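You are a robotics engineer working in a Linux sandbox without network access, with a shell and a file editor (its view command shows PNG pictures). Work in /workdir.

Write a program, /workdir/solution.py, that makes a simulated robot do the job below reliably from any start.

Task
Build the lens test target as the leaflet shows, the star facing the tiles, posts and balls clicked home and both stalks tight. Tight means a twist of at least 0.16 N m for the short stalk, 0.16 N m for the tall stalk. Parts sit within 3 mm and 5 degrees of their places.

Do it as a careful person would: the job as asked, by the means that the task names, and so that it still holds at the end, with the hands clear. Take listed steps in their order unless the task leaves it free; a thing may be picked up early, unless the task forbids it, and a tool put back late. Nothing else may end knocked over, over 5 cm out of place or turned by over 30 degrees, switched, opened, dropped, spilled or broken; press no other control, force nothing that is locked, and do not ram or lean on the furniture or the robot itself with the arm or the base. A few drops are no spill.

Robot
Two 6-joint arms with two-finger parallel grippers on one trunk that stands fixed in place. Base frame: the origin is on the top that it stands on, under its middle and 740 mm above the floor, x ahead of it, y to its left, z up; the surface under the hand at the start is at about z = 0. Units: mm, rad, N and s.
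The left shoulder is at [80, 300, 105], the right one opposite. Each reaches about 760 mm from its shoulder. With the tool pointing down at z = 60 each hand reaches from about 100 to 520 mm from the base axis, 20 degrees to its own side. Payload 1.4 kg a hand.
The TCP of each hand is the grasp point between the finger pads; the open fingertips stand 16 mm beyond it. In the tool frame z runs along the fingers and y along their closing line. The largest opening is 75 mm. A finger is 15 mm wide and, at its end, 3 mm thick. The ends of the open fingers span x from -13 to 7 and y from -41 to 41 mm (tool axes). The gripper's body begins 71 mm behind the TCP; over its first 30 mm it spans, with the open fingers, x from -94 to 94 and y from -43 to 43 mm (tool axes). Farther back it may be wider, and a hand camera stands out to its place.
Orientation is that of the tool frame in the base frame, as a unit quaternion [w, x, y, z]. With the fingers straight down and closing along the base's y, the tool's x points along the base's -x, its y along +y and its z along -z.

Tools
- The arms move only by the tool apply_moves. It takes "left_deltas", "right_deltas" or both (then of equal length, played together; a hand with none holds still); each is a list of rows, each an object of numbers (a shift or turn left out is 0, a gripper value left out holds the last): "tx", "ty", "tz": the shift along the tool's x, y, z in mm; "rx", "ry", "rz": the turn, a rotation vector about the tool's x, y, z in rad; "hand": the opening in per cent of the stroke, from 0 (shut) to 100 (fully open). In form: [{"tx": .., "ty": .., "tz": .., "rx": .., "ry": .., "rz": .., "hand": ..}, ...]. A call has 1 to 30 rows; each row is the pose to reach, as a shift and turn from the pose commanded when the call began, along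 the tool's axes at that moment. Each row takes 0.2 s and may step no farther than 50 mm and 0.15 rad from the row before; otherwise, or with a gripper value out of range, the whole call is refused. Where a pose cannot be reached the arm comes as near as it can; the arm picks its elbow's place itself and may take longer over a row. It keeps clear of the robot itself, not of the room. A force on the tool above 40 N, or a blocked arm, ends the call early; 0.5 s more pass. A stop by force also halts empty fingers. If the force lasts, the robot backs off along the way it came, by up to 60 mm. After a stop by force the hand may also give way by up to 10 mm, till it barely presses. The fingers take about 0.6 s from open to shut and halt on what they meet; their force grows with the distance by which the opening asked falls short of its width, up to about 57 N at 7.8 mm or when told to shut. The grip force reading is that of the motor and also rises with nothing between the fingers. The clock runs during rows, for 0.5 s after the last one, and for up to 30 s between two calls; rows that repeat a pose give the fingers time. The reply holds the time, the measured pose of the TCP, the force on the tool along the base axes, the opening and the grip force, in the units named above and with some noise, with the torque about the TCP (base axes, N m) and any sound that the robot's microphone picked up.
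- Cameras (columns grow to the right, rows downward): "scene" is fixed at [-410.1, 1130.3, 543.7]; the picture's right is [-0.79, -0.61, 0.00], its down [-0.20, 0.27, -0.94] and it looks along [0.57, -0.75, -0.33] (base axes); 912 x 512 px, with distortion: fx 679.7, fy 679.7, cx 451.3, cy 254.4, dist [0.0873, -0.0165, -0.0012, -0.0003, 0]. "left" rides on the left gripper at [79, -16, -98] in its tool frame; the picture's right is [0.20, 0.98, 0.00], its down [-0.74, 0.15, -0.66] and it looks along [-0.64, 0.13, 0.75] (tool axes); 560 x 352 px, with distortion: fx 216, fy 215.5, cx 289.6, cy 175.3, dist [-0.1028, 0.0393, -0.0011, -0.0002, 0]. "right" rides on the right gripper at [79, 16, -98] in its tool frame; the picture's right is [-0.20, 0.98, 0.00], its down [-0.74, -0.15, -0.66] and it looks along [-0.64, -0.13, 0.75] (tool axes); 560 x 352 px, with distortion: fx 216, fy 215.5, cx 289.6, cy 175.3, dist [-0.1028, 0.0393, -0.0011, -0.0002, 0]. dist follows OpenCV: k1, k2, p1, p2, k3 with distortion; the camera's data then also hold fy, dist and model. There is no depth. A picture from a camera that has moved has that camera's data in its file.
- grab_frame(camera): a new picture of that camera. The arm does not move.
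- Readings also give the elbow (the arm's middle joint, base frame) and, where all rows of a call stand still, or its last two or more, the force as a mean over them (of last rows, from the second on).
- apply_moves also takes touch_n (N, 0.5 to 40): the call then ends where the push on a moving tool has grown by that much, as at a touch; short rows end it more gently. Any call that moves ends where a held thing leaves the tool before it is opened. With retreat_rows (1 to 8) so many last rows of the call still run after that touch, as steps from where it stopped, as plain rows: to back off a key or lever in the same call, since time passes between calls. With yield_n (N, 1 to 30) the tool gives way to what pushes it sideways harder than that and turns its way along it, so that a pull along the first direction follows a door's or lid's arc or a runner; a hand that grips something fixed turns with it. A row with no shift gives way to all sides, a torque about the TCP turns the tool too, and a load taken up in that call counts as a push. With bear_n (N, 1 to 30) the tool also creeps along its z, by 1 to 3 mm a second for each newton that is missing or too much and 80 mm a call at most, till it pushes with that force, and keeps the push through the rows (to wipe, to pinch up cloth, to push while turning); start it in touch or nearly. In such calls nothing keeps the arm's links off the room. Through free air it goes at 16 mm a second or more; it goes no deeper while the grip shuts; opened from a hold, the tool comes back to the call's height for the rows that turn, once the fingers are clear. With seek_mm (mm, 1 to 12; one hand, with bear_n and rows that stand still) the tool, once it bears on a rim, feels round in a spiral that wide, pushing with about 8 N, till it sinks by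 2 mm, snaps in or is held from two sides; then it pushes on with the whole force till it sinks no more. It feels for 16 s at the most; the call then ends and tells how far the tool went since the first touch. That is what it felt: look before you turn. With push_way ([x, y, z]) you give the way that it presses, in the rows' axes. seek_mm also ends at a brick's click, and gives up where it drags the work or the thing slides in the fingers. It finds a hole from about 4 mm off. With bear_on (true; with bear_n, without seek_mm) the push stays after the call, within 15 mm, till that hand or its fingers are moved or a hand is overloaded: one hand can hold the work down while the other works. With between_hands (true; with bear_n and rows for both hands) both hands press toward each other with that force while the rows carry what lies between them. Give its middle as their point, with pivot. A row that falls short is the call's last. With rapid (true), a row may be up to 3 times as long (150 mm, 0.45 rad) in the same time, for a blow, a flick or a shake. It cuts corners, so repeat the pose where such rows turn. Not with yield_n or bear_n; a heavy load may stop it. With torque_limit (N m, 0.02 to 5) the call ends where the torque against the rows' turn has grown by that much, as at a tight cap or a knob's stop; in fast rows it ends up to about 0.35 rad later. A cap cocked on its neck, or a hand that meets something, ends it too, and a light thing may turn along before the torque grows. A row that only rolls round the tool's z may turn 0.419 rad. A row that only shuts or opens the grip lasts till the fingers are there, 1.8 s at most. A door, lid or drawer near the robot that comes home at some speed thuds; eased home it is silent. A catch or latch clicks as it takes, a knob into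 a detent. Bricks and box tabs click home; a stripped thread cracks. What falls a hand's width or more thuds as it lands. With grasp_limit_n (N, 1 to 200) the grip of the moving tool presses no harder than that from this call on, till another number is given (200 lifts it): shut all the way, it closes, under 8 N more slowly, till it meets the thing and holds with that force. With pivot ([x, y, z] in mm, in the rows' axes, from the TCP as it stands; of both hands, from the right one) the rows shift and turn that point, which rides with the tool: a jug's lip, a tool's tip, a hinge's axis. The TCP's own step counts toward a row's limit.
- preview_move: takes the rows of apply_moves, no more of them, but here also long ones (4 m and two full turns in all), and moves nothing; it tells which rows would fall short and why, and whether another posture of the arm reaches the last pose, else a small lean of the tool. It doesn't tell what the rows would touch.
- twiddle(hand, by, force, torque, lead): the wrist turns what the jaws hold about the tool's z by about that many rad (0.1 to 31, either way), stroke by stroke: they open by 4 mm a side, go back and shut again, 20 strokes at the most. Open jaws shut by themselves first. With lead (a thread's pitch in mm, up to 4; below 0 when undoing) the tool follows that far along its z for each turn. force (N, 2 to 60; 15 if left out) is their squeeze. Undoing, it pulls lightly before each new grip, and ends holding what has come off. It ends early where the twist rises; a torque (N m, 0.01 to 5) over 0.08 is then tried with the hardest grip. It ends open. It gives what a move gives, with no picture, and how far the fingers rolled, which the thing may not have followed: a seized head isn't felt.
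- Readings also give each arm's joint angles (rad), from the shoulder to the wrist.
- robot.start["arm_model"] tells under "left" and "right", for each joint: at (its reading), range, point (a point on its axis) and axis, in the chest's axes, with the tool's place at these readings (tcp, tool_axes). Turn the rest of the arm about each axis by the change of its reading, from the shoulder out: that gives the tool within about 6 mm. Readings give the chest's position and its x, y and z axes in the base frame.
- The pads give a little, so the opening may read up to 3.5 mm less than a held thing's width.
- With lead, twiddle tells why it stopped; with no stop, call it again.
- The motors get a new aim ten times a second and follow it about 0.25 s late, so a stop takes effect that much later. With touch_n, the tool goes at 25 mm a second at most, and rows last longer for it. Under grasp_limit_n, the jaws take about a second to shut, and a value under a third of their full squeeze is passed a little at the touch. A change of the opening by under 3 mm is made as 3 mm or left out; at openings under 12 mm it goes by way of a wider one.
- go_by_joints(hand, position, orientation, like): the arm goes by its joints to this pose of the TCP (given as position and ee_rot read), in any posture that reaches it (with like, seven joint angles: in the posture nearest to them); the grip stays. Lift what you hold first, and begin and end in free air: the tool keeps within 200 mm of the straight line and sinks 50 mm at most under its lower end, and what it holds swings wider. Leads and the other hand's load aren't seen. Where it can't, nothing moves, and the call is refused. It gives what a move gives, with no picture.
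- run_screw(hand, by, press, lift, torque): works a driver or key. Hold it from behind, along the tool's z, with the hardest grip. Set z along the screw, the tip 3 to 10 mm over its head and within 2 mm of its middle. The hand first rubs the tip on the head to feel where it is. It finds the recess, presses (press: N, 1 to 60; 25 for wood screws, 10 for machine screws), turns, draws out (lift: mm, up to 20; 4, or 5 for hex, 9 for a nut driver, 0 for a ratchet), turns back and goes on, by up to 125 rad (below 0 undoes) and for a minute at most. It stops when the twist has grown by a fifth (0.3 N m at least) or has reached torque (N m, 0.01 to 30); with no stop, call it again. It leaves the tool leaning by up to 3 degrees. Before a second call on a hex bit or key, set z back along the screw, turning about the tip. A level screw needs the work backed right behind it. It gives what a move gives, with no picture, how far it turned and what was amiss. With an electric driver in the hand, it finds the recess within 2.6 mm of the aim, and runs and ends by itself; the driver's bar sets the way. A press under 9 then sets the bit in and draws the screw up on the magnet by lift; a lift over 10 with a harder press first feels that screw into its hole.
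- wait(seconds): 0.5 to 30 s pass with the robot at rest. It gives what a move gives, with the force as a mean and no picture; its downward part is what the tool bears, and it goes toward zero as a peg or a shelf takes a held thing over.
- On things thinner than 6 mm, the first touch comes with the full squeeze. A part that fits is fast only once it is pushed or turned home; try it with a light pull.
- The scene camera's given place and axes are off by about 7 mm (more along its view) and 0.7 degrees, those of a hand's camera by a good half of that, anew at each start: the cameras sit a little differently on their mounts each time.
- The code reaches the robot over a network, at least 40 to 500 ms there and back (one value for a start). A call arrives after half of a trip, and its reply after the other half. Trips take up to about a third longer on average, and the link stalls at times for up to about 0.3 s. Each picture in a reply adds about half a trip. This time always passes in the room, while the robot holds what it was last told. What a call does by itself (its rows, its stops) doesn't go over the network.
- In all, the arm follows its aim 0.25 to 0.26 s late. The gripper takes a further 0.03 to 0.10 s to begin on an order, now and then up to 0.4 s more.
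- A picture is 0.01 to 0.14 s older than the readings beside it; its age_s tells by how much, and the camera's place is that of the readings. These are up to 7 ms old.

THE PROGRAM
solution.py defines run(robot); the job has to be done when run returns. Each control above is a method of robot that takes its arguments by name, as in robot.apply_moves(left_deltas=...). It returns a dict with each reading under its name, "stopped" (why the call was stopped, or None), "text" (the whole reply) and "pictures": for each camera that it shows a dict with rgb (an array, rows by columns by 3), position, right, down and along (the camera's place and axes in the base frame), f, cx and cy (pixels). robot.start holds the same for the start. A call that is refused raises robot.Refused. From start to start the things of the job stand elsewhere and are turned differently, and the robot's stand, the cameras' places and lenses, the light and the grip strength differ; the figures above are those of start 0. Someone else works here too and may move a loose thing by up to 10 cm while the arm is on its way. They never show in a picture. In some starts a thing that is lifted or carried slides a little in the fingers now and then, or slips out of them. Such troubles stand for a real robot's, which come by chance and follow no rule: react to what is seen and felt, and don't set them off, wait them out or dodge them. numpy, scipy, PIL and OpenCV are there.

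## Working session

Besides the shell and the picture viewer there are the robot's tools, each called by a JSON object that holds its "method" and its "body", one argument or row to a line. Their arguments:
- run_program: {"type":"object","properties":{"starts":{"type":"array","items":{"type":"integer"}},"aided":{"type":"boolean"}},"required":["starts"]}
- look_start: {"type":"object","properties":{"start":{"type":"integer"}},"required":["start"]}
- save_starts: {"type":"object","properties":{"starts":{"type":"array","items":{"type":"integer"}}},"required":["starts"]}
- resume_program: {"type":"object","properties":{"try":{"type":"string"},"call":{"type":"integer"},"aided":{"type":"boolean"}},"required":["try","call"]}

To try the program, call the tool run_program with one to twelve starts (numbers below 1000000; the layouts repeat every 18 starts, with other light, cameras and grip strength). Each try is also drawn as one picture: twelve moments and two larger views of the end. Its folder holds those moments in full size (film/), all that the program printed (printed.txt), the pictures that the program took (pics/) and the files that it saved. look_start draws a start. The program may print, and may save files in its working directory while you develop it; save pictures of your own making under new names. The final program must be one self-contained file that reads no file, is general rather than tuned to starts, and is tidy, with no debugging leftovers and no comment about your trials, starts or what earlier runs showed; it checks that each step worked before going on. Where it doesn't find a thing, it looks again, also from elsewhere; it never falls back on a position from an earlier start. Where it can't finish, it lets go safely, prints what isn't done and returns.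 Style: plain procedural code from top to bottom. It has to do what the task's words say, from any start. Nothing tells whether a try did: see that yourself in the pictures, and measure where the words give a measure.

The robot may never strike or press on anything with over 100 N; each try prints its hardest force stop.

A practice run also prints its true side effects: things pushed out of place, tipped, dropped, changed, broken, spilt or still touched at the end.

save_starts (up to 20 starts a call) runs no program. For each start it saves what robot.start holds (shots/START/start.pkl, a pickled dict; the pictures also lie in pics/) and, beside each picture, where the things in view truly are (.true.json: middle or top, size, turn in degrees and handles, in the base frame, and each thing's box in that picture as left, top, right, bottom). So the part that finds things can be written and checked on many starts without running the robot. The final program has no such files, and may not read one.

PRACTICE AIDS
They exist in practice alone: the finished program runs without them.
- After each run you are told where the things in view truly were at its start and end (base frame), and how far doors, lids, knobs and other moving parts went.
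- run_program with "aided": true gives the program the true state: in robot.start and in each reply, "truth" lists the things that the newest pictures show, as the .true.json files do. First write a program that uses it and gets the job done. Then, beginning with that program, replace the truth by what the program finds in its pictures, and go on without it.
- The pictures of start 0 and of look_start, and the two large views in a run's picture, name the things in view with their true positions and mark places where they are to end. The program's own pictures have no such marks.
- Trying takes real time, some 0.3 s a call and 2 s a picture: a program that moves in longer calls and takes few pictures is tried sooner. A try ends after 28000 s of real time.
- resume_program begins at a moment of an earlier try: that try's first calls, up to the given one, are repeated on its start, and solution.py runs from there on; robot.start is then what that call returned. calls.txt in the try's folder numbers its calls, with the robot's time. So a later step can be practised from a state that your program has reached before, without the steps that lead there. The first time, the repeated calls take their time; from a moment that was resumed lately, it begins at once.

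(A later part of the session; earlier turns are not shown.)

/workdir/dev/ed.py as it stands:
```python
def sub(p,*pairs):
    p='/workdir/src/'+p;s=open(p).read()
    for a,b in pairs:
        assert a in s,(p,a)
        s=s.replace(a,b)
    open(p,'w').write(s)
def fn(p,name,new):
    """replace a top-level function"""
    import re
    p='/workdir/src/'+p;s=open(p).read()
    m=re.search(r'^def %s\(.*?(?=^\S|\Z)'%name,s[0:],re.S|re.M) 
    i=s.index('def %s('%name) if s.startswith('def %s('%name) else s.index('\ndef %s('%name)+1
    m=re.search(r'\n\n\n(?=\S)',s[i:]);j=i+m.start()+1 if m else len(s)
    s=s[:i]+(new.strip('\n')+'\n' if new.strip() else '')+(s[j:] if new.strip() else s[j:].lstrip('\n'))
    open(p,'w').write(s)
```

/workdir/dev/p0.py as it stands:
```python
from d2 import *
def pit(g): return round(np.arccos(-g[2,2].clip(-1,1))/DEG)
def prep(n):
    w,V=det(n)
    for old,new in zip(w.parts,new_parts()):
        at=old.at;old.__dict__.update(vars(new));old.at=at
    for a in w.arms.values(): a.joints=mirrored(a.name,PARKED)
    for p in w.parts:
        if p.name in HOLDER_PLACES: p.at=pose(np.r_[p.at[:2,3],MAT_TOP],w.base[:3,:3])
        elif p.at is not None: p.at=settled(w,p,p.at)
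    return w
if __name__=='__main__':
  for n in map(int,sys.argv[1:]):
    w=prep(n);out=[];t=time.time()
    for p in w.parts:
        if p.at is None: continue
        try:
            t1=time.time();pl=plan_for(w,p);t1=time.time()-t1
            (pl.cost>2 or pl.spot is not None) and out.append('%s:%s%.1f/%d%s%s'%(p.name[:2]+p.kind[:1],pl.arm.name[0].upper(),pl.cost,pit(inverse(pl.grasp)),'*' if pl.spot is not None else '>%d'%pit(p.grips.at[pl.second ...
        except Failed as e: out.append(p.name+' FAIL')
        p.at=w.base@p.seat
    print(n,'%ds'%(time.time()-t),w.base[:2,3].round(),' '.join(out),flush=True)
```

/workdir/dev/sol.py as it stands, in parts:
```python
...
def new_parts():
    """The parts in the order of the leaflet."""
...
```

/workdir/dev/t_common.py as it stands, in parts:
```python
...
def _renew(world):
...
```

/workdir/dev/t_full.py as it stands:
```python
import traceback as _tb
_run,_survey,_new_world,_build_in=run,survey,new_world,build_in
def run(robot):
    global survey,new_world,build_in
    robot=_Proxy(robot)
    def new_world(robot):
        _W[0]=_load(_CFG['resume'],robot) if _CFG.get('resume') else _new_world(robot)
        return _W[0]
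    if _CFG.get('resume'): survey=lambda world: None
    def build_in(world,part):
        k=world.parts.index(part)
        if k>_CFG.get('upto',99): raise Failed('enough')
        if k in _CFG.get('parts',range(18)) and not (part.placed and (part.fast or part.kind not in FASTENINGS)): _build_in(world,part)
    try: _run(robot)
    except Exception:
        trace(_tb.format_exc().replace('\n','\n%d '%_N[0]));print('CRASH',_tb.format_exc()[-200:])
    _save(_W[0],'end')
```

```bash
cd /workdir/src; cat 86_put.py 88_finish.py 90_run.py
```

```text
# ---------------------------------------------------------------- putting a part down or in

def holding(arm):
    """The present grip, as a list of one."""
    return Record(at=inverse(arm.grasp)[None], width=np.array([arm.width + 1]), cost=0, ease=2.5)


def carry_to(world, arm, at):
    travel(world, arm, joints_for(arm, at @ inverse(arm.grasp))[0])


def aim_held(world, arm, at, pace=4):
    """In touch with something: aims the held part at a true pose."""
    drive_to(world, arm, at @ inverse(arm.grasp), pace)


def set_down(world, arm, planned):
    """Puts the held part on the table: at the planned spot, if there is one and the hand reaches it, else at a free one."""
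    part, best = arm.load, (np.inf, None)
    spots = (spot for rest in part.rests for spot in itertools.islice(free_spots(world, part, rest), 60))
    for spot in itertools.chain([] if planned is None else [planned], spots):
        poses = turned_alike(part, spot) if part.form.round_z else spot[None]
        costs = put_costs(world, arm, part, holding(arm), poses, HOVER)[:, 0]
        best = min(best, (costs.min(), poses[costs.argmin()]), key=lambda pair: pair[0])
        if best[0] < (100 if spot is planned else 2.5):
            break
    cost, spot = best
    if not np.isfinite(cost):
        raise Failed(f"there is no place to put the {part.name} down")
    carry_to(world, arm, shifted(spot, HOVER * EZ))
    check_hold(world, arm)
    for height in (4, -2):
        creep(world, arm, shifted(spot, height * EZ))
    aim_held(world, arm, shifted(spot, max(height_over(arm, spot), 0) * EZ))
    part.at = settled(world, part, let_go(world, arm))


def call_witness(world, arm):
    """Brings the other hand's camera to where it shows best what the holding hand's camera cannot."""
    other, part, at = world.arms[OTHER[arm.name]], arm.load, held_pose(arm)
    joints, cameras = viewpoints(world, other, at[:3, 3], 170, 420)
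    blind = unit((tool_now(arm) @ arm.mount)[:3, 3] - at[:3, 3])
    points = part_spheres(part.form, at)[:, :3]
    points = points[points[:, 2] < points[:, 2].min() + 30]
    merits = []
    for camera in cameras:
        sight = camera[:3, 3] - at[:3, 3]
        seen = unscreened(Record(at=camera), points, arm_shapes(arm) + world.trunk).mean()
        across = 1 - max((unit(sight) @ blind) ** 2, (unit(sight) @ at[:3, 1]) ** 2 * (part.kind in ("chart", "rail")))
        merits.append(seen ** 3 * across * np.interp(unit(sight)[2], (0.15, 0.4, 0.6, 1), (0.1, 1, 1, 0.2)) / np.linalg.norm(sight))
    for index in np.argsort(merits)[::-1][:3]:
        if route(world, other, other.joints, joints[index], hand_spheres(other.name, other.width), obstacles_for(world, other)) is not None:
            travel(world, other, joints[index], 13)
            return [other]
    return []


def line_up(world, arm, seat, witnesses):
    """Looks at the held part and its seat (a pose on the base). Gives the seat's pose as this arm's readings have it."""
    views = [snap(world, one) for one in [arm] + witnesses]
    patch = anchor(world, views)
    fit_held(world, arm, views, patch @ tool_now(arm))
    if witnesses: trace("witness", view=views[1], items=[(gauge(world)[0], world.base), (arm.load.form, patch @ held_pose(arm))])  # dev
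    return inverse(patch) @ nearest_alike(arm.load, world.base @ seat, patch @ held_pose(arm))


def height_over(arm, seat):
    """How high the held part is over its seat, with what the links give way unread under its push."""
    at, (_, points, axes) = held_pose(arm), arm_chain(arm.name, arm.joints)
    give = (np.cross(at[:3, 3] - points, EZ) * axes).sum(1) ** 2 @ LINK_GIVE / 1000
    trace("over", gap(at, seat) / [1, 1, 1, DEG, DEG, DEG], "F", arm.force, "->", at[2, 3] - seat[2, 3] + give * max(arm.force[2] - 2, 0))  # dev
    return at[2, 3] - seat[2, 3] + give * max(arm.force[2] - 2, 0)


def creep(world, arm, at):
    """Lowers the held part to a pose, mending half of what it is off, as the arm's steps scatter."""
    miss = gap(at, held_pose(arm))
    trace("  creep", miss / [1, 1, 1, DEG, DEG, DEG])  # dev
    glide(world, arm, nudge(held_pose(arm), miss * [0.6, 0.6, 1, 0.7, 0.7, 0.7]) @ inverse(arm.grasp), 3)


def enter(world, arm, goal, entry, depth):
    """Tries to lower the held part so deep into the mouth of its seat, and else lifts it off the rim again."""
    glide(world, arm, shifted(goal, (entry + 8) * EZ) @ inverse(arm.grasp))
    for height in (6, 4, 2, -depth):
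        creep(world, arm, shifted(goal, (entry + height) * EZ))
    if height_over(arm, goal) < entry - depth / 2:
        return True
    drive_to(world, arm, shifted(true_tool(arm, arm.aim, arm.play), (depth + 7) * EZ))
    return False


def sink(world, arm, goal, entry):
    """Takes the entered part all the way down, and tells whether it got there. Posts and balls are pressed to make them click."""
    part, snaps = arm.load, world.snaps
    for height in np.linspace(held_pose(arm)[2, 3] - goal[2, 3], -2.5, 2 + int(entry / 24))[1:]:
        aim_held(world, arm, shifted(goal, height * EZ))
        if height_over(arm, goal) > max(height, 0) + 5:
            break
    if part.kind in ("post", "ball"):
        press(world, arm, goal @ inverse(arm.grasp), goal[:3, 3], (5, 10, 14, 18, 22) if part.kind == "post" else (5, 10))
        aim_held(world, arm, goal, 8)
        part.fast = world.snaps > snaps
        home = part.fast or height_over(arm, goal) < 4
    else:
        stuck = shifted(goal, height_over(arm, goal) * EZ)
        if height_over(arm, goal) > 2.3:
            press(world, arm, stuck @ inverse(arm.grasp), stuck[:3, 3], (3, 6))
        home = height_over(arm, goal) < 2.3
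    aim_held(world, arm, goal if home else shifted(goal, (entry + 8) * EZ), 8)
    height_over(arm, goal)  # dev
    return home


def roll_range(world, arm, seat):
    """The longest run of clockwise turns of a stalk on its stud that the hand can follow."""
    turns = -np.arange(144) * 5 * DEG
    free = put_costs(world, arm, arm.load, holding(arm), seat @ spin(EZ, turns[:72]), STUD_HEIGHT + HOVER)[:, 0] < 4
    runs = [list(run) for clear, run in itertools.groupby(range(144), lambda index: free[index % 72]) if clear]
    return turns[max(runs, key=len, default=[0])[:36]]


def run_down(world, arm, goal, entry):
    """Screws the entered stalk down by its shaft, stroke by stroke, till the twist rises."""
    turns, opening = roll_range(at_rest(world), arm, goal), arm.width + 9
    trace("range", turns[[0, -1]] / DEG)  # dev
    if np.ptp(turns) < 15 * DEG:
        raise Failed(f"there is no room to turn the {arm.load.name}")
    poses = shifted(goal, (entry - THREAD_LEAD_IN) * EZ) @ spin(EZ, turns)
    aim_held(world, arm, poses[0])
    rows = spaced(arm, joints_for(arm, poses @ inverse(arm.grasp))[0], 10)
    for turned in np.arange(0, 7, np.ptp(turns) / (2 * np.pi)):
        reply = send(world, arm, rows, start=arm.aim, **({"torque_limit": 0.18} if turned > 3 else {}))
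        trace("stroke", turned, reply[arm.name + "_moment"][2], reply["stopped"], gap(held_pose(arm), goal)[:3], arm.force)  # dev
        if reply["stopped"]:
            break
        set_fingers(world, arm, opening)
        send(world, arm, np.vstack([rows[-2::-1], joints_for(arm, poses[0] @ inverse(arm.grasp))[0]]), start=arm.aim)
        set_fingers(world, arm, 0)
    return True


def insert(world, arm, seat):
    """Lowers the held part into its seat; seat may be a pose above it, from which the part slides home.
    Where it meets the rim, both hands look again and it is tried a little to each side."""
    part, witnesses = arm.load, []
    entry = (world.base @ part.seat)[2, 3] + ENTRY[part.kind] - seat[2, 3]
    depth, finish = min(entry - 0.5, 9), sink
    if part.kind == "stalk":
        seat, depth, finish = seat @ spin(EZ, roll_range(at_rest(world), arm, seat)[0]), THREAD_LEAD_IN, run_down
    carry_to(world, arm, shifted(seat, (entry + HOVER) * EZ))
    seat = inverse(world.base) @ seat
    for attempt in range(16):
        if not witnesses and (attempt % 5 == 1 or part.kind != "tile" and not attempt):
            witnesses = call_witness(world, arm)
        if attempt < 2 or attempt % 3 == 1:
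            goal = line_up(world, arm, seat, witnesses)
        aside = 0.6 * np.sqrt(max(attempt - 1, 0)) * np.array([np.cos(2.4 * attempt), np.sin(2.4 * attempt), np.sin(1.7 * attempt)])
        tried = nudge(goal, np.r_[aside[:2], 0, 0, 0, 0.4 * aside[2] / part.form.radius])
        if enter(world, arm, tried, entry, depth) and finish(world, arm, tried, entry):
            return
    raise Failed(f"the {part.name} does not go in")
# ---------------------------------------------------------------- checking a part and making it fast

def sits_home(world, part, views):
    """Whether the views show the part in its place; None if they show too little of that place."""
    seat, screens = nearest_alike(part, world.base @ part.seat, part.at), known_things(world, part)
    home = fit_shape(part.form, seat, views, (3, 2, 2), belief(0.6, 0.8), None, screens, 0.5)
    if home.count < 25:
        return None
    entry = min(ENTRY[part.kind], 13)
    starts = [home.at] + [nudge(seat, (x, y, entry, 0, 0, 0)) for x, y in ((0, 0), (3, 3), (3, -3), (-3, 3), (-3, -3))]
    free = fits(part.form, starts, views, (6, 4, 3, 2), belief(4, 7), None, screens)
    miss = gap(free.at @ pose(part.form.centre), nearest_alike(part, seat, free.at) @ pose(part.form.centre))
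    trace("seated", part.name, home.support, home.count, "free", free.support, miss / [1, 1, 1, DEG, DEG, DEG], view=views[0], items=[(part.form, free.at), (part.form, home.at)])  # dev
    near = np.linalg.norm(miss[:3]) < 3 and np.linalg.norm(miss[3:]) < 5 * DEG
    return bool(home.support > 0.48 and (near or home.support > 0.75 * free.support))


def check_seated(world, part, views):
    """Makes sure from these anchored views, or in doubt from new ones all round, that a part sits in its place.
    Else it counts as lying loose somewhere near."""
    for _ in range(2):
        if views and sits_home(world, part, views):
            return
        views = look_round(world, part.at[:3, 3])
        anchor(world, views)
    if sits_home(world, part, views) is False:
        part.placed, part.at, part.last = False, None, part.at[:3, 3]
        raise Failed(f"the {part.name} does not sit in its place")


def approach(world, part, paths, stations, opening):
    """Brings the better hand up to the best of several paths of tool poses, given in the frame of a part on the base.
    Gives that arm, and that path as the arm's readings have it."""
    arms = list(world.arms.values())
    costs = np.array([strain(at_rest(world), arm, part, part.at @ stations, np.full(len(paths), opening)) for arm in arms])
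    costs += 3 * (1 + paths[:, 0, 2, 2]) + world.dice.uniform(0, 0.2, costs.shape)
    which, best = np.unravel_index(costs.argmin(), costs.shape)
    trace("approach", arms[which].name, costs.min(), paths[best, 0, :3, 2])  # dev
    if not np.isfinite(costs.min()):
        raise Failed(f"no hand gets at the {part.name}")
    park(world, arms[1 - which])
    travel(world, arms[which], joints_for(arms[which], backed(part.at @ paths[best, 0], STANDOFF))[0], opening)
    patch = anchor(world, [snap(world, arms[which])])
    return arms[which], inverse(patch) @ part.at @ paths[best]


def push_home(world, part):
    """Presses a post or a ball from above with the fingertips, one on each side of its top, till it clicks."""
    top = (POST_HEIGHT if part.kind == "post" else BALL_MIDDLE + 18) * EZ
    grips = np.array([grip[0] for grip in pinches((0,), 0, [(*top, 14.6, 0)], range(-30, 31, 10))])
    paths = (turned_alike(part, np.eye(4))[:, None] @ grips).reshape(-1, 1, 4, 4)
    arm, (tool,) = approach(world, part, paths, np.concatenate([paths, backed(paths, STANDOFF)], 1), 12)
    snaps = world.snaps
    glide(world, arm, shifted(tool, 6 * EZ))
    settle(world, arm, shifted(tool, 6 * EZ), 1.4)
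    glide(world, arm, tool, 3)
    press(world, arm, tool, carry(tool, (-1, 0, 14.6)), range(4, 37, 4))
    drive_to(world, arm, shifted(tool, 25 * EZ), 12)
    part.fast = world.snaps > snaps
    if not part.fast:
        check_seated(world, part, [])
        raise Failed(f"the {part.name} does not click home")


def tighten(world, part):
    """Takes a stalk by its knurled foot and turns it in small steps, till the twist shows that it is tight."""
    grips = np.array([grip[0] for grip in pinches((0,), FOOT_WIDTH, [(0, 0, 9, 9, 0)], range(-40, 41, 10))])
    grips = grips[room(carry(grips, BODY_SPHERES[:, :3]), BODY_SPHERES[:, 3], [(part.form, np.eye(4))]) > 8]
    steps, opening = spin(EZ, -np.arange(16) * 3 * DEG), FOOT_WIDTH + 12
    paths = (turned_alike(part, np.eye(4))[:, None, None] @ steps @ grips[:, None]).reshape(-1, len(steps), 4, 4)
    stations = np.concatenate([paths[:, ::5], backed(paths[:, ::5], 18), backed(paths[:, ::15], STANDOFF)], 1)
    arm, path = approach(world, part, paths, stations, opening)
    rows = joints_for(arm, path)[0]
    pinch(world, arm, path[0], FOOT_WIDTH, part.name)
    for _ in range(10):
        set_fingers(world, arm, opening)
        drive(world, arm, rows[0], 2)
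        idle = np.mean([drive(world, arm, row, 2)[arm.name + "_moment"][2] for row in rows[1:3]])
        set_fingers(world, arm, 0)
        twists = []
        while len(twists) < len(rows) - 3 and max(twists, default=0) < 2 * TIGHT:
            twists.append(drive(world, arm, rows[3 + len(twists)], 2)[arm.name + "_moment"][2] - idle)
        set_fingers(world, arm, opening)
        trace("twists", idle, np.array(twists) * 100)  # dev
        part.fast = max(twists) >= 2 * TIGHT or np.median(twists) > 1.25 * TIGHT
        if part.fast:
            break
        send(world, arm, rows[-3::-2], start=arm.aim)
    glide(world, arm, backed(tool_now(arm), 30))
    if not part.fast:
        raise Failed(f"the {part.name} does not get tight")
    print(f"The {part.name} took a twist of {max(twists):.2f} N m.")


# ---------------------------------------------------------------- the job

FASTENINGS = {"post": push_home, "ball": push_home, "stalk": tighten}


def holder_of(world, part):
    return next((arm for arm in world.arms.values() if arm.load is part), None)


def move_part(world, part):
    """Takes a part one stage on: into its seat, or to where it can be gripped for that.
    A part that is still held after a mishap is put down for a new grip; only the chart cannot be."""
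    for arm in world.arms.values():
        calibrate(arm)
    afresh = holder_of(world, part) is not None and part.kind != "chart"
    if holder_of(world, part) is None:
        if part.at is None:
            find(world, part)
        part.plan = plan_for(world, part)
        trace("PLAN", part.name, part.plan.arm.name, part.plan.cost, "spot" if part.plan.spot is not None else "meet" if part.plan.meeting is not None else "direct", part.plan.grip[:3, 3], part.plan.grip[:3, 2])  # dev
        take(world, part, part.plan)
    arm, plan = holder_of(world, part), part.plan
    if plan.meeting is not None and arm is plan.arm and not afresh:
        arm = hand_over(world, arm, plan.meeting, plan.second)
    (cost,), (seat,) = seat_costs(at_rest(world), arm, part, holding(arm))
    park(world, world.arms[OTHER[arm.name]])
    if afresh or plan.spot is not None or not np.isfinite(cost):
        set_down(world, arm, plan.spot)
        return
    insert(world, arm, seat)
    let_go(world, arm)
    part.placed, part.at = True, nearest_alike(part, world.base @ part.seat, seat)
    if not part.fast:
        views = [snap(world, one) for one in world.arms.values() if one is arm or not is_parked(one)]
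        anchor(world, views)
        check_seated(world, part, views)


def build_in(world, part):
    """Puts a part in its place and makes it fast, starting over after each mishap."""
    for _ in range(10):
        _save(world, part.name)  # dev
        try:
            if not part.placed:
                move_part(world, part)
            if part.placed and not part.fast and part.kind in FASTENINGS:
                FASTENINGS[part.kind](world, part)
            if part.placed:
                return
        except (Failed, world.robot.Refused) as trouble:
            print(f"While working on the {part.name}: {trouble}.")
            trace("TROUBLE", part.name, trouble)  # dev
    raise Failed(f"the {part.name} could not be put in")


def survey(world):
    """Finds the base and the parts."""
    rise(world)
    views = [view for arm in world.arms.values() for view in tour(world, arm)]
    park(world, world.arms["right"])
    take_stock(world, views)


def stand_clear(world):
    """Puts down whatever the hands still hold and parks both arms."""
    for arm in world.arms.values():
        with contextlib.suppress(Failed, world.robot.Refused):
            if arm.load:
                set_down(world, arm, None)
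        with contextlib.suppress(Failed, world.robot.Refused):
            park(world, arm)


def inspect(world):
    """Looks at the finished target from all round, and tells whether the parts that only rest in it are still there."""
    views = look_round(world, carry(world.base, 30 * EZ))
    anchor(world, views)
    for part in world.parts:
        if not part.fast:
            with contextlib.suppress(Failed):
                check_seated(world, part, views)
    return all(part.placed for part in world.parts)


def run(robot):
    world = new_world(robot)
    try:
        survey(world)
        for _ in range(2):
            for part in world.parts:
                build_in(world, part)
            if inspect(world):
                break
    except (Failed, robot.Refused) as trouble:
        print(f"Stopped: {trouble}.")
    stand_clear(world)
    missing = [part.name for part in world.parts if not part.placed or part.kind in FASTENINGS and not part.fast]
    print("Not done: " + ", ".join(missing) + "." if missing else "The lens test target is built.")
```

```bash
cd /workdir/src; cat 70_survey.py 74_search.py 76_find.py
```

```text
# ---------------------------------------------------------------- looking round

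# Joints of the right arm (the left mirrors them) from which its camera sees all of its side of the table.
LOOKOUTS = np.array([[0.7, -0.6, 2.0, 1.3, 0.4, -0.6], [0.2, 0.2, 1.5, 1.3, 0.6, -1.6], [-0.1, 0.0, 1.6, 1.3, 0.3, -1.8],
                     [-0.6, -0.7, 2.1, 1.4, 0.5, -1.9], [-0.4, 0.1, 1.4, 1.0, -0.5, -1.9], [-1.0, 0.3, 1.3, 1.4, 0.5, -1.9],
                     [-1.7, 0.2, 1.6, 1.4, 0.9, -1.6], [-0.7, -0.7, 2.1, 1.3, -0.5, 0.9], [1.6, 0.0, 1.8, 1.4, -0.8, 1.9],
                     [0.0, -0.4, 2.2, 1.1, -0.8, 1.9]])
UNSEEN = shape([block((-300, 900), (-900, 900), (0, 145), spacing=5000),
                solid([(x + 0.28 * z, y, z) for x in (435, 900) for y in (-900, 900) for z in (0, 330)], spacing=5000)])


def aim_view(arm, view):
    """Sets a hand camera's view where the arm's calibration puts it."""
    tool = true_tool(arm, view.joints, view.play)
    view.at = tool @ arm.mount
    view.screens = [(fingers(arm.name, view.width), tool)] + view.blockers


def snap(world, arm):
    view = make_view(world.robot.grab_frame(camera=arm.name)["pictures"][arm.name])
    view.hand, view.joints, view.play, view.width = arm.name, arm.joints, arm.play, arm.width
    view.blockers = arm_shapes(arm)[:1] + arm_shapes(world.arms[OTHER[arm.name]]) + world.trunk
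    aim_view(arm, view)
    return view


def is_parked(arm):
    return np.abs(arm.joints - mirrored(arm.name, PARKED)).max() < 0.1


def park(world, arm):
    if not is_parked(arm):
        travel(world, arm, mirrored(arm.name, PARKED))


def tour(world, arm, stray=0.0):
    """Pictures from the lookouts of one arm, or from poses that stray so far from them."""
    park(world, world.arms[OTHER[arm.name]])
    views, obstacles = [], obstacles_for(world, arm)
    for number, joints in enumerate(LOOKOUTS):
        joints = within_range(mirrored(arm.name, joints) + world.dice.uniform(-stray, stray, 6)) if stray else mirrored(arm.name, joints)
        if not stray or arm_room(arm, joints[None], hand_spheres(arm.name, 35), obstacles)[0] > 20:
            with contextlib.suppress(NoWay):
                travel(world, arm, joints, 35 if number % 3 == 0 else 13)
                views.append(snap(world, arm))
    return views


def viewpoints(world, arm, target, near, far):
    """Joints, picked at random, from which the camera sees a point past all known things; and the camera's poses."""
    ways = unit(world.dice.normal(size=(1500, 3)) + 0.5 * EZ)
    ways[:, 2] = np.abs(ways[:, 2])
    rot = swing(EZ, -ways) @ turn(world.dice.uniform(-np.pi, np.pi, (len(ways), 1)) * EZ) @ turn(-18 * DEG * EX)
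    cameras = pose(target + ways * world.dice.uniform(near, far, (len(ways), 1)), rot)
    joints, margin = joints_for(arm, cameras @ inverse(arm.mount))
    keep, obstacles = np.flatnonzero(margin > 0.12)[:200], obstacles_for(world, arm)
    keep = keep[arm_room(arm, joints[keep], hand_spheres(arm.name, 13), obstacles, 30) > 28] if len(keep) else keep
    lines = target + ways[keep, None] * np.linspace(45, near, 16)[:, None]
    keep = keep[room(lines, np.zeros(16), obstacles) > 2] if len(keep) else keep
    return joints[keep], cameras[keep]


def look_round(world, target):
    """Pictures of a place from several sides, taken with the fingers well above whatever may lie there."""
    views, ways = [], np.zeros((1, 3))
    for arm in sorted(world.arms.values(), key=lambda arm: np.linalg.norm(arm_foot(arm.name) - target)):
        if len(views) > 3:
            break
        park(world, world.arms[OTHER[arm.name]])
        joints, cameras = viewpoints(world, arm, target, 220, 420)
        sights = unit(cameras[:, :3, 3] - target)
        merits = (arm_chain(arm.name, joints)[0][:, 2, 3] > 130) * (sights[:, 2] > 0.55) / np.linalg.norm(cameras[:, :3, 3] - target, axis=1)
        for _ in range(min(4 - len(views) // 2, np.count_nonzero(merits))):
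            index = (merits * cdist(sights, ways).min(1)).argmax()
            ways = np.vstack([ways, sights[index]])
            with contextlib.suppress(NoWay):
                travel(world, arm, joints[index], 13)
                views.append(snap(world, arm))
    return views


def new_world(robot):
    trunk = [(POLE, np.eye(4))] + [(PEDESTAL, pose(arm_foot(hand))) for hand in SIDE]
    arms = {hand: Record(name=hand, fault=np.zeros(len(FAULT_SPREAD)), mount=camera_mount(hand), sightings=[], load=None,
                         grasp=None, joints=read_joints(hand, robot.start), aim=None, play=0.0) for hand in SIDE}
    world = Record(robot=robot, arms=arms, trunk=trunk, fixtures=trunk, floors=[(UNSEEN, np.eye(4))],
                   parts=new_parts(), snaps=0, dice=np.random.default_rng(1))
    note(world, robot.start)
    return world


def rise(world):
    """Leans both arms back, which lifts the hands straight off whatever they stand over."""
    for arm in world.arms.values():
        lean = np.clip(arm.joints[1] + 0.6, 0, 0.4) * np.eye(6)[1]
        follow(world, arm, np.linspace(arm.joints, arm.joints - lean, 20))


# ---------------------------------------------------------------- finding the parts

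CELL = 3.0
LEVELS = (7, 20, 45, 75, 100)


def floor_at(world, points):
    """The height of the table, the mat or the plate under points."""
    def over(form, at):
        local = carry(inverse(at), points)[..., :2]
        return ((local > form.low[:2]) & (local < form.high[:2])).all(-1)

    return np.where(over(BASE, world.base), BASE_TOP, MAT_TOP * over(MAT, world.mat))


def known_things(world, without=None):
    """What may hide a part: pairs of shape and pose."""
    return [(BASE, world.base), (HOLDERS, world.mat), (LEAFLET, world.mat)] + loose_things(world, without)


def likeness(tint, colour):
    """From 0 to 1: how like a colour, and how unlike the bare mat and table, the tints are."""
    def near(name):
        mean, spread = np.array(COLOURS[name], np.float32)
        return np.exp(-((((tint - mean) / spread) ** 2).sum(-1) / 5) ** 2)

    return near(colour) * (1 - np.maximum(near("mat"), near("table")))


def tint_map(world, views, low, high, screens):
    """The median tints that the views show, past the screens, at points on some levels over the floor."""
    grid = level_grid(CELL, low, high)
    grid[..., 2] = floor_at(world, grid)
    images, levels = [tints(view, world.arms[view.hand].white, screens) for view in views], []
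    for height in LEVELS:
        rows = []
        for strip in np.array_split(grid + height * EZ, 4):
            stack = np.sort([tints_at(view, image, strip) for view, image in zip(views, images)], 0)
            count = np.isfinite(stack).sum(0, keepdims=True)
            middle = sum(np.take_along_axis(stack, index, 0)[0] for index in ((count - 1) // 2, count // 2)) / 2
            rows.append(np.where(count[0] > 1, middle, 0))
        levels.append(np.concatenate(rows))
    return Record(points=grid, tints=levels)


def resting(form, rest):
    """The tilted shape with its middle over the origin and its lowest point on z = 0."""
    lowest = min(carry(rest, piece.corners)[:, 2].min() - piece.bevel for piece in form.solids)
    return shifted(rest, -np.r_[carry(rest, form.centre)[:2], lowest])


def candidates(chart, part, count=3):
    """The poses in which the part's sections best match the map, for each way that it can lie."""
    form, found = part.form, []
    colours = sorted({piece.colour for piece in form.solids} - {None})
    fields = {colour: [likeness(tint, colour) for tint in chart.tints] for colour in colours}
    patch = level_grid(CELL / 2, [-form.radius - 12] * 2, [form.radius + 12] * 2).reshape(-1, 3)
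    for rest in (resting(form, rest) for rest in part.rests):
        local = carry(inverse(rest), np.concatenate([patch + height * EZ for height in LEVELS]))
        away, sections = distances(form, local, 20).reshape(len(LEVELS), -1), []
        for colour in colours:
            own = distances(shape([piece for piece in form.solids if piece.colour == colour]), local, 20).reshape(away.shape)
            inside, around = own < 1, (away > 6) & (own < 14)
            values = (inside / (inside.sum() + 1) - 0.6 * around / (around.sum() + 1)) / len(colours)
            sections += [(field, patch[row != 0], row[row != 0]) for field, row in zip(fields[colour], values) if row.any()]
        yaws = np.arange(0, 2 * np.pi, 7 / form.radius) if tilt(rest) > 0.1 or not form.round_z else [0]
        best, best_yaw = np.zeros((2,) + chart.points.shape[:2])
        for yaw in yaws:
            score = sum(swept(*section, yaw, CELL) for section in sections)
            best, best_yaw = np.maximum(score, best), np.where(score > best, yaw, best_yaw)
        for _ in range(count):
            cell = np.unravel_index(best.argmax(), best.shape)
            found.append((best[cell], pose(chart.points[cell], turn(best_yaw[cell] * EZ)) @ rest))
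            best[np.linalg.norm(chart.points - chart.points[cell], axis=-1) < 20] = 0
    top = max(score for score, _ in found)
    return [at for score, at in found if score > max(0.08, 0.5 * top)]


def colour_match(form, at, views, screens):
    """From 0 to 1: how well the views show the colours of the shape's solids, and show them nowhere round it."""
    matches, spills = [], [0.0]
    painted = [piece for piece in form.solids if piece.colour]
    for piece in painted:
        middle = piece.corners.mean(0)
        inner = middle + 6 * np.vstack([np.eye(3), -np.eye(3)]) if piece.ball else middle + 0.6 * (piece.corners - middle)
        others = [(shape([other]), at) for other in painted if other.colour != piece.colour]
        points, values = carry(at, inner), []
        for view in views:
            values.extend(likeness(tints_at(view, view.tint, points[unscreened(view, points, screens + others)]), piece.colour))
        matches.append((np.nansum(values) + 0.5) / (np.isfinite(values).sum() + 1))
    for view in views:
        points, ways, _, contour = seen_edges(view, form, at, screens)
        points, ways = carry(at, points[contour]), ways[contour] @ at[:3, :3].T
        beyond = points + np.cross(ways, view.at[:3, 3] - points) * 3.5 / view.lens[0]
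        tint = tints_at(view, view.tint, beyond[unscreened(view, beyond, screens + [(form, at)], 0)])
        spills.extend(np.max([likeness(tint, piece.colour) for piece in painted], 0))
    return np.mean(matches) * (1 - np.nanmean(spills)) ** 2


def best_views(world, views, form, at, screens, count):
    """The views that show a shape largest."""
    sizes = [len(seen_edges(view, form, at, screens)[0]) / np.linalg.norm(view.at[:3, 3] - carry(at, form.centre)) ** 2
             for view in views]
    chosen = [views[index] for index in np.argsort(sizes)[::-1][:count] if sizes[index] > 0.2 * max(sizes)]
    for view in chosen:
        if not hasattr(view, "tint"):
            view.tint = tints(view, world.arms[view.hand].white)
    return chosen


def rivals(world, part, at):
    """The poses that are easily mistaken for this one."""
    form, middle = part.form, carry(at, part.form.centre)
    if part.kind not in ("tile", "ball"):
        length = at[:3, np.argmax(form.high - form.low)]
        turned = [at @ spin(EZ, angle * DEG) for angle in (45, 90, 135)] if part.kind == "post" else []
        return turned + [shifted(at, length * slide) for slide in (-15, -7, 7, 15) if abs(length[2]) < 0.7]
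    spot = pose([*middle[:2], floor_at(world, middle)])
    yaws = (0, 30, 60, 90, 120, 150) if part.kind == "tile" else range(0, 360, 40)
    return [spot @ spin(EZ, yaw * DEG) @ resting(form, rest) for rest in part.rests
            for yaw in (yaws if tilt(rest) > 0.1 else yaws[:1 if form.round_z else 3])]


def appraise(world, part, starts, views, prior=belief((6, 6, 4), (5, 5, 15)), slack=1.2, rounds=3):
    """Fits a part from several first poses, then from the rivals of the best.
    Gives the result whose edges and colours agree best, with that score."""
    screens, best = known_things(world, part), Record(score=0.0)
    for _ in range(rounds):
        before = best.score
        for at in starts:
            near = best_views(world, views, part.form, at, screens, 5)
            result = fit_shape(part.form, at, near, (7, 5, 3, 2), prior, None, screens, slack)
            if result.support > best.score and room(carry(result.at, part.form.centre)[None], np.zeros(1), screens) > 0:
                result.colour = colour_match(part.form, result.at, near, screens)
                result.score = result.support * (0.2 + 0.8 * result.colour) * result.count / (result.count + 20)
                best = result if result.score > best.score else best
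        if best.score < before + 0.03 or best.score > 0.7:
            return best
        starts = rivals(world, part, best.at)
    return best


FINDING_ORDER = ("post", "chart", "ramp", "rail", "tile", "stalk", "ball")
TABLE_LOW, TABLE_HIGH = np.array([-30, -780]), np.array([600, 780])


def credible(part, result):
    """Bare steel looks much like the mat, so less is asked of a post."""
    return result.score > (0.09 if part.kind == "post" else 0.2)


def settled(world, part, at):
    """A fitted pose put down on the floor, and levelled if it nearly lies in one of the part's ways."""
    centre = pose(part.form.centre)
    for rest in part.rests:
        up = at[:3, :3] @ rest[2, :3]
        if part.form.round_z:
            up = unit(at[:3, 2] * rest[2, 2] + unit(EZ - at[:3, 2] * at[2, 2]) * np.hypot(*rest[2, :2]))
        if np.linalg.norm(up - EZ) * part.form.radius < 2.5:
            at = pose((at @ centre)[:3, 3], swing(up, EZ) @ at[:3, :3]) @ inverse(centre)
    spheres = part_spheres(part.form, at)
    return shifted(at, (floor_at(world, spheres[:, :3]) - spheres[:, 2] + spheres[:, 3]).max() * EZ)


def search(world, parts, views, low=TABLE_LOW, high=TABLE_HIGH):
    """Looks, in the views of a stretch of the table, for those of the parts that have no pose."""
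    for kind in FINDING_ORDER:
        alike = [part for part in parts if part.kind == kind and part.at is None]
        chart = tint_map(world, views, low, high, known_things(world)) if alike else None
        for part in alike:
            result = appraise(world, part, candidates(chart, part), views)
            part.at = settled(world, part, result.at) if credible(part, result) else None
            trace("found", part.name, result.score, result.score and result.at[:3, 3])  # dev


def holder_pose(world, part):
    return world.mat @ pose([*HOLDER_PLACES[part.name], MAT.high[2]])


def in_holder(world, part, place):
    return part.name in HOLDER_PLACES and np.linalg.norm(holder_pose(world, part)[:2, 3] - place[:2]) < 12


def find_in_holders(world, parts, views):
    """The posts and the chart are first looked for in their holders on the mat, unless they were carried off."""
    held = [part for part in parts if part.name in HOLDER_PLACES and (part.last is None or in_holder(world, part, part.last))]
    for part in held:
        part.at = holder_pose(world, part)
    for part in held:
        result = appraise(world, part, [part.at @ spin(EY, lean * DEG) for lean in (-3, 3)], views, belief((3, 3, 1), 2), rounds=1)
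        part.at = result.at if credible(part, result) else None
        trace("found", part.name, result.score, result.score and result.at[:3, 3])  # dev


def find(world, part):
    """Looks for a part round where it last was, and then all over the table."""
    for attempt in range(4):
        if part.last is not None and attempt % 2 == 0:
            middle, reach = np.clip(part.last[:2], TABLE_LOW + 100, TABLE_HIGH - 100), 170 + 50 * attempt
            views, low, high = look_round(world, np.r_[middle, BASE_TOP]), middle - reach, middle + reach
        else:
            views, low, high = [view for arm in world.arms.values() for view in tour(world, arm, 0.12)], TABLE_LOW, TABLE_HIGH
        if len(views) > 1:
            find_in_holders(world, [part], views)
            search(world, [part], views, np.maximum(low, TABLE_LOW), np.minimum(high, TABLE_HIGH))
        trace("FIND", part.name, attempt, len(views), part.at is not None and part.at[:3, 3])  # dev
        if part.at is not None:
            return
    raise Failed(f"the {part.name} is nowhere to be seen")


def take_stock(world, views):
    """Calibrates on the first views, and finds the base and the parts in them."""
    for arm in world.arms.values():
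        measure_mount(arm, [view for view in views if view.hand == arm.name])
    for view in views:
        aim_view(world.arms[view.hand], view)
    calibrate_on_base(world, views)
    find_in_holders(world, world.parts, views)
    resight(world, views)
    search(world, world.parts, views)
    world.floors = [(TABLE, np.eye(4)), (MAT, world.mat), (HOLDERS, world.mat), (BASE, world.base)]
    world.fixtures = world.trunk + [(LEAFLET, world.mat), (OUTSKIRTS, world.mat)]
```

```bash
cd /workdir/dev; cat d2.py | head -40; cat sm.py; ls /tmp/det*.pkl | wc -l; cat build.py
```

```text
from d1 import *
def det(n): return pickle.load(open(f'/tmp/det{n}.pkl','rb'))
if __name__=='__main__':
    ims=[]
    for n in range(18):
        w,V=det(n)
        for nm in sys.argv[1:]:
            ims.append(crop(w,V,[p for p in w.parts if p.name==nm][0]))
    sheet(ims,9,scale=1.3)
import sys,glob,re
for r in sys.argv[1:]:
  for f in sorted(glob.glob(f'/workdir/runs/{r}*/trace.txt')):
    out=[];cur=None
    for l in open(f):
        t=l.split();n=int(t[0]) if t and t[0].isdigit() else None
        if n is None or len(t)<2: continue
        if t[1]=='==':
            if cur: out.append(cur)
            cur=dict(n=n,name=t[3][:4]+(t[4][0] if len(t)>4 else ''),pecks=0,tags='')
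        elif cur is None: continue
        elif t[1]=='PLAN': cur['tags']+=('L' if ' left ' in l[len('PLAN')+14:] or re.search(r'left \d',l) else 'R')+('*' if ' spot ' in l else '>' if ' meet ' in l else '')
        elif t[1]=='creep': cur['pecks']+=0.25
        elif t[1]=='TROUBLE': cur['tags']+='!'
        elif t[1]=='SLID': cur['tags']+='s'
        elif t[1]=='FIND': cur['tags']+='f'
        elif t[1]=='seated': cur['tags']+='v' if 'v' in cur['tags'] or ',' in cur['tags'] else ','
    if cur: out.append(cur)
    print(f.split('/')[3],' '.join('%d:%s%s%s'%(c['n'],c['name'],c['tags'].replace(',',''),'%d'%c['pecks'] if c['pecks']>=2 else '') for c in out))
18
import glob,sys,os,re
src=''.join(open(f).read().rstrip('\n')+'\n' if i==0 else '\n\n'+open(f).read().strip('\n')+'\n' for i,f in enumerate(sorted(glob.glob('/workdir/src/[0-9]*.py'))))
open('/workdir/dev/sol.py','w').write(src+'\n\ndef trace(*a,**k): pass\n')
if sys.argv[1:]==['final']:
    out=''.join(l for l in src.splitlines(True) if not l.rstrip().endswith('# dev'))
    open('/workdir/solution.py','w').write(out)
elif len(sys.argv)>1:
    open('/workdir/solution.py','w').write(src+''.join('\n\n'+open('/workdir/dev/'+t).read() for t in sys.argv[1:]))
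```

```bash
cd /workdir/dev; export OMP_NUM_THREADS=1; python3 build.py t_common.py t_full.py; python3 - <<'E'
import ed
ed.sub('/workdir/dev/p0.py',("""    for old,new in zip(w.parts,new_parts()):
        at=old.at;old.__dict__.update(vars(new));old.at=at
""","""    for p in w.parts: p.placed=False
    _renew(w)
"""),("from d2 import *\n","from d2 import *\n_t=open('/workdir/dev/t_common.py').read();exec(_t[_t.index('def _renew'):_t.index('def _load')])\n")) if False else None
s=open('p0.py').read()
s=s.replace("""    for old,new in zip(w.parts,new_parts()):
        at=old.at;old.__dict__.update(vars(new));old.at=at
""","""    for p in w.parts: p.placed=False
    _renew(w)
""").replace("from d2 import *\n","from d2 import *\n_t=open('/workdir/dev/t_common.py').read();exec(_t[_t.index('def _renew'):_t.index('def _load')])\n")
open('p0.py','w').write(s)
E
(timeout 550 python3 p0.py 0 2 4 6 8 10 12 14 16 > /tmp/pa.txt 2>&1 &) ; timeout 550 python3 p0.py 1 3 5 7 9 11 13 15 17 > /tmp/pb.txt 2>&1; sleep 10; cat /tmp/pa.txt /tmp/pb.txt
```

```text
0 6s [373. 130.] stc:R8.0/60 rar:L3.0/40 shs:R5.4/90>0 tas:R4.3/80>0
2 9s [ 386. -265.] stc:R14.6/10>100 rar:R8.5/0>70
4 11s [371. -24.] yet:L6.8/40* ret:L2.0/40 stc:R9.4/20>60 rar:L3.1/40 tas:R5.6/50*
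6 30s [369.  34.] stc:R7.6/20>60 shs:R11.6/120>0(22s) tas:L5.2/50*
8 12s [336. -22.] blt:L2.4/40 yet:L12.2/20 stc:R7.3/20>50 tas:R4.7/80>0 grb:R4.1/70
10 28s [383. -75.] stc:R11.1/0>70 rar:R2.7/40 rar:R4.7/30* shs:R7.8/90>0(20s) tas:R5.5/0* mib:R2.2/50
1 8s [371. -15.] stc:R9.1/20>60 rar:R2.5/30 rar:R4.1/0* tas:R4.8/80>0
3 6s [375. 135.] stc:R7.8/60 rar:L2.7/30 rar:R4.7/0* tas:R4.5/80>0
5 8s [374.  28.] stc:R8.0/20>60 rar:R2.9/40 rar:R4.7/30* shs:L4.6/40* tas:R4.6/80>0
7 8s [332.  78.] stc:R3.5/60 shs:R5.3/100>0 tas:R4.5/90>0 mib:R6.1/90*
9 8s [380.  31.] yet:L5.2/40* stc:R8.6/20>60 rar:L3.2/40 shs:L4.5/30* tas:L5.2/50*
11 19s [377. 131.] blt:L5.0/40* stc:R7.7/60 rar:L4.9/40 shs:R8.7/110>0(10s) tas:L4.9/30* mib:R5.0/50*
13 10s [370.  18.] stc:R8.2/20>60 rar:R3.8/15 shs:R5.3/90>0 tas:R5.4/40*
15 14s [376.  87.] stc:R6.9/30>60 rar:L2.3/40 shs:L4.3/30* tas:L4.8/40* mib:L6.4/90*
17 10s [377.  80.] stc:R6.8/30>60 rar:R5.3/0 shs:R5.4/90>0 tas:L4.9/40*
```

```bash
sleep 15; cat /tmp/pa.txt | tail -4; pgrep -f p0.py
```

```text
6 30s [369.  34.] stc:R7.6/20>60 shs:R11.6/120>0(22s) tas:L5.2/50*
8 12s [336. -22.] blt:L2.4/40 yet:L12.2/20 stc:R7.3/20>50 tas:R4.7/80>0 grb:R4.1/70
10 28s [383. -75.] stc:R11.1/0>70 rar:R2.7/40 rar:R4.7/30* shs:R7.8/90>0(20s) tas:R5.5/0* mib:R2.2/50
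12 18s [377.  30.] stc:R8.0/20>60 rar:L2.6/40 shs:R6.5/130>0(10s) tas:R4.6/80>0 grb:L7.8/53
6766
6767
```

```bash
sleep 30; cat /tmp/pa.txt | tail -2; pgrep -f p0.py; cat /workdir/dev/cfg.json
```

```text
14 8s [384.  32.] stc:R8.8/20>60 rar:L2.2/40 rar:R4.6/0* shs:L4.6/40* tas:R5.0/90>0
16 15s [379. -68.] grt:L2.5/20 grt:L2.4/40 stc:R10.2/0>70 rar:R5.3/30>60 shs:R7.7/120>0(8s) tas:R5.4/80>0
{}
```

{"method": "run_program", "body": {
  "starts": [21,23,24,25]
}}

```text
start 21: the program ran to its end; ended at 1236 s after 711 calls; force stops 0; side effects: none; picture: runs/027_start21/film.png
truly, at the start (base frame, mm): target base middle [380.0, 130.0, 24.0], turned -90.0 degrees; white tile middle [494.0, 440.0, 17.0], turned 69.0 degrees; grey tile middle [240.0, 445.0, 17.0], turned -98.0 degrees; black tile middle [403.0, 453.0, 17.0], turned 167.0 degrees; teal tile middle [481.0, 514.0, 17.0], turned -101.0 degrees; purple tile middle [378.0, 337.0, 17.0], turned 79.0 degrees; yellow tile middle [127.0, 403.0, 9.0], turned -90.0 degrees; red tile middle [329.0, 335.0, 17.0], turned 101.0 degrees; green tile middle [274.0, 337.0, 17.0], turned 164.0 degrees; blue tile middle [414.0, 514.0, 17.0], turned -116.0 degrees; star chart middle [482.0, -140.0, 59.0], turned -90.0 degrees; orange rail middle [179.0, 152.0, 12.0], turned -60.0 degrees; focus ramp middle [350.0, -277.0, 42.0], turned 69.0 degrees; grooved post middle [420.0, -70.0, 74.0], turned -90.0 degrees; grooved post middle [420.0, -135.0, 74.0], turned -90.0 degrees; short stalk middle [345.0, -70.0, 35.0], turned -90.0 degrees
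truly, at the end (base frame, mm): target base middle [380.0, 130.0, 24.0], turned -90.0 degrees; white tile middle [398.0, 176.0, 30.0], turned 0.0 degrees; grey tile middle [398.0, 130.0, 30.0], turned 180.0 degrees; black tile middle [399.0, 84.0, 30.0], turned 90.0 degrees; teal tile middle [352.0, 176.0, 30.0], turned -90.0 degrees; purple tile middle [353.0, 130.0, 30.0], turned 90.0 degrees; yellow tile middle [353.0, 83.0, 30.0], turned -90.0 degrees; red tile middle [306.0, 176.0, 30.0], turned 0.0 degrees; green tile middle [306.0, 130.0, 30.0], turned 179.0 degrees; blue tile middle [307.0, 84.0, 30.0], turned -90.0 degrees; star chart middle [460.0, 129.0, 93.0], turned -90.0 degrees; orange rail middle [460.0, 130.0, 152.0], turned 90.0 degrees; focus ramp middle [345.0, 16.0, 55.0], turned -90.0 degrees; grooved post middle [460.0, 215.0, 94.0], turned -89.0 degrees; grooved post middle [460.0, 45.0, 94.0], turned -91.0 degrees; short stalk middle [312.0, 243.0, 55.0], turned -40.0 degrees
The short stalk took a twist of 0.34 N m.
The tall stalk took a twist of 0.36 N m.
While working on the grey ball: the grey ball is not where it was.
The lens test target is built.

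start 23: the program ran to its end; ended at 1678 s after 1022 calls; force stops 0; side effects: none; picture: runs/027_start23/film.png
truly, at the start (base frame, mm): target base middle [380.0, 30.0, 24.0], turned -90.0 degrees; white tile middle [505.0, 424.0, 17.0], turned -108.0 degrees; grey tile middle [223.0, 254.0, 17.0], turned -27.0 degrees; black tile middle [238.0, 174.0, 17.0], turned 178.0 degrees; teal tile middle [513.0, 369.0, 17.0], turned 149.0 degrees; purple tile middle [443.0, 213.0, 17.0], turned -59.0 degrees; yellow tile middle [290.0, 255.0, 17.0], turned 170.0 degrees; red tile middle [363.0, 416.0, 17.0], turned 8.0 degrees; green tile middle [506.0, 288.0, 17.0], turned -105.0 degrees; blue tile middle [361.0, 329.0, 17.0], turned -133.0 degrees; star chart middle [482.0, -240.0, 59.0], turned -90.0 degrees; orange rail middle [200.0, 9.0, 14.0], turned -123.0 degrees; focus ramp middle [343.0, -325.0, 42.0], turned 88.0 degrees; grooved post middle [420.0, -170.0, 74.0], turned -90.0 degrees; grooved post middle [420.0, -235.0, 74.0], turned -90.0 degrees; short stalk middle [345.0, -170.0, 35.0], turned -90.0 degrees
truly, at the end (base frame, mm): target base middle [381.0, 30.0, 24.0], turned -90.0 degrees; white tile middle [400.0, 75.0, 30.0], turned 90.0 degrees; grey tile middle [400.0, 30.0, 30.0], turned 0.0 degrees; black tile middle [399.0, -17.0, 30.0], turned 90.0 degrees; teal tile middle [353.0, 76.0, 30.0], turned 90.0 degrees; purple tile middle [353.0, 30.0, 30.0], turned -91.0 degrees; yellow tile middle [353.0, -16.0, 30.0], turned -90.0 degrees; red tile middle [308.0, 77.0, 30.0], turned 0.0 degrees; green tile middle [307.0, 30.0, 30.0], turned 180.0 degrees; blue tile middle [307.0, -16.0, 30.0], turned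 180.0 degrees; star chart middle [461.0, 30.0, 93.0], turned -90.0 degrees; orange rail middle [462.0, 30.0, 152.0], turned -90.0 degrees; focus ramp middle [345.0, -84.0, 55.0], turned -90.0 degrees; grooved post middle [462.0, 114.0, 94.0], turned -90.0 degrees; grooved post middle [461.0, -56.0, 94.0], turned -90.0 degrees; short stalk middle [314.0, 143.0, 55.0], turned 68.0 degrees
While working on the ramp: the ramp is not where it was.
The short stalk took a twist of 0.38 N m.
The tall stalk took a twist of 0.49 N m.
The lens test target is built.

start 24: the program ran to its end; ended at 1254 s after 741 calls; force stops 0; side effects: none; picture: runs/027_start24/film.png
truly, at the start (base frame, mm): target base middle [380.0, 30.0, 24.0], turned -90.0 degrees; white tile middle [364.0, 223.0, 17.0], turned -95.0 degrees; grey tile middle [252.0, 386.0, 17.0], turned -82.0 degrees; black tile middle [394.0, 370.0, 17.0], turned -167.0 degrees; teal tile middle [240.0, 240.0, 17.0], turned -98.0 degrees; purple tile middle [457.0, 217.0, 17.0], turned -83.0 degrees; yellow tile middle [184.0, 375.0, 14.0], turned -142.0 degrees; red tile middle [444.0, 368.0, 17.0], turned -47.0 degrees; green tile middle [481.0, 304.0, 17.0], turned -10.0 degrees; blue tile middle [499.0, 416.0, 17.0], turned -23.0 degrees; star chart middle [482.0, -240.0, 59.0], turned -90.0 degrees; orange rail middle [172.0, -29.0, 11.0], turned 101.0 degrees; focus ramp middle [361.0, -395.0, 42.0], turned 133.0 degrees; grooved post middle [420.0, -170.0, 74.0], turned -90.0 degrees; grooved post middle [420.0, -235.0, 74.0], turned -90.0 degrees; short stalk middle [339.0, -192.0, 18.0], turned -31.0 degrees
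truly, at the end (base frame, mm): target base middle [380.0, 30.0, 24.0], turned -90.0 degrees; white tile middle [398.0, 76.0, 30.0], turned 90.0 degrees; grey tile middle [398.0, 30.0, 30.0], turned -180.0 degrees; black tile middle [398.0, -16.0, 30.0], turned 90.0 degrees; teal tile middle [352.0, 77.0, 30.0], turned 0.0 degrees; purple tile middle [352.0, 30.0, 30.0], turned -90.0 degrees; yellow tile middle [352.0, -15.0, 30.0], turned 90.0 degrees; red tile middle [306.0, 76.0, 30.0], turned -90.0 degrees; green tile middle [306.0, 30.0, 30.0], turned -90.0 degrees; blue tile middle [306.0, -16.0, 30.0], turned 0.0 degrees; star chart middle [460.0, 29.0, 93.0], turned -90.0 degrees; orange rail middle [461.0, 31.0, 152.0], turned 90.0 degrees; focus ramp middle [345.0, -84.0, 55.0], turned -90.0 degrees; grooved post middle [460.0, 115.0, 94.0], turned -89.0 degrees; grooved post middle [460.0, -55.0, 94.0], turned -90.0 degrees; short stalk middle [312.0, 143.0, 55.0], turned 40.0 degrees
While working on the teal tile: the teal tile is not where it was.
While working on the rail: the fingers did not get the rail.
The short stalk took a twist of 0.35 N m.
The tall stalk took a twist of 0.35 N m.
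The lens test target is built.

start 25: the program ran to its end; ended at 2136 s after 1226 calls; force stops 6, the hardest at 42 N; side effects: none; picture: runs/027_start25/film.png
truly, at the start (base frame, mm): target base middle [330.0, 80.0, 24.0], turned -90.0 degrees; grey tile middle [270.0, 480.0, 17.0], turned 96.0 degrees; black tile middle [436.0, 349.0, 17.0], turned 162.0 degrees; teal tile middle [246.0, 265.0, 17.0], turned -151.0 degrees; purple tile middle [375.0, 285.0, 17.0], turned -100.0 degrees; yellow tile middle [204.0, 397.0, 17.0], turned 23.0 degrees; red tile middle [331.0, 442.0, 17.0], turned 179.0 degrees; green tile middle [344.0, 378.0, 17.0], turned 27.0 degrees; blue tile middle [300.0, 285.0, 17.0], turned -79.0 degrees; star chart middle [432.0, -190.0, 59.0], turned -90.0 degrees; orange rail middle [151.0, 69.0, 14.0], turned 126.0 degrees; focus ramp middle [266.0, -301.0, 42.0], turned -80.0 degrees; grooved post middle [370.0, -120.0, 74.0], turned -90.0 degrees; grooved post middle [370.0, -185.0, 74.0], turned -90.0 degrees; short stalk middle [267.0, -123.0, 18.0], turned 135.0 degrees; mirror ball middle [21.0, -131.0, 17.0], turned 163.0 degrees
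truly, at the end (base frame, mm): target base middle [328.0, 80.0, 24.0], turned -90.0 degrees; white tile middle [346.0, 126.0, 30.0], turned 90.0 degrees; grey tile middle [347.0, 81.0, 30.0], turned 0.0 degrees; black tile middle [346.0, 35.0, 30.0], turned -1.0 degrees; teal tile middle [300.0, 127.0, 30.0], turned 89.0 degrees; purple tile middle [300.0, 80.0, 30.0], turned 90.0 degrees; yellow tile middle [300.0, 35.0, 30.0], turned 90.0 degrees; red tile middle [254.0, 127.0, 30.0], turned 0.0 degrees; green tile middle [254.0, 80.0, 30.0], turned 0.0 degrees; blue tile middle [254.0, 34.0, 30.0], turned -90.0 degrees; star chart middle [409.0, 81.0, 93.0], turned -90.0 degrees; orange rail middle [409.0, 79.0, 152.0], turned -90.0 degrees; focus ramp middle [293.0, -33.0, 55.0], turned -91.0 degrees; grooved post middle [409.0, 165.0, 94.0], turned -91.0 degrees; grooved post middle [408.0, -5.0, 94.0], turned -90.0 degrees; short stalk middle [261.0, 194.0, 55.0], turned 16.0 degrees
While working on the left post: the left arm was held up (it fell short).
While working on the star chart: the fingers did not get the star chart.
While working on the rail: the fingers did not get the rail.
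While working on the ramp: the ramp is not where it was.
The short stalk took a twist of 0.34 N m.
While working on the tall stalk: the tall stalk does not go in.
The tall stalk took a twist of 0.37 N m.
While working on the mirror ball: the mirror ball does not click home.
While working on the mirror ball: the mirror ball does not click home.
While working on the mirror ball: the mirror ball does not click home.
While working on the mirror ball: the mirror ball does not click home.
While working on the mirror ball: the mirror ball does not click home.
While working on the mirror ball: the mirror ball does not click home.
While working on the mirror ball: the mirror ball does not click home.
While working on the mirror ball: the mirror ball does not click home.
While working on the mirror ball: the mirror ball does not click home.
While working on the mirror ball: the mirror ball does not click home.
Stopped: the mirror ball could not be put in.
Not done: mirror ball, grey ball.
```

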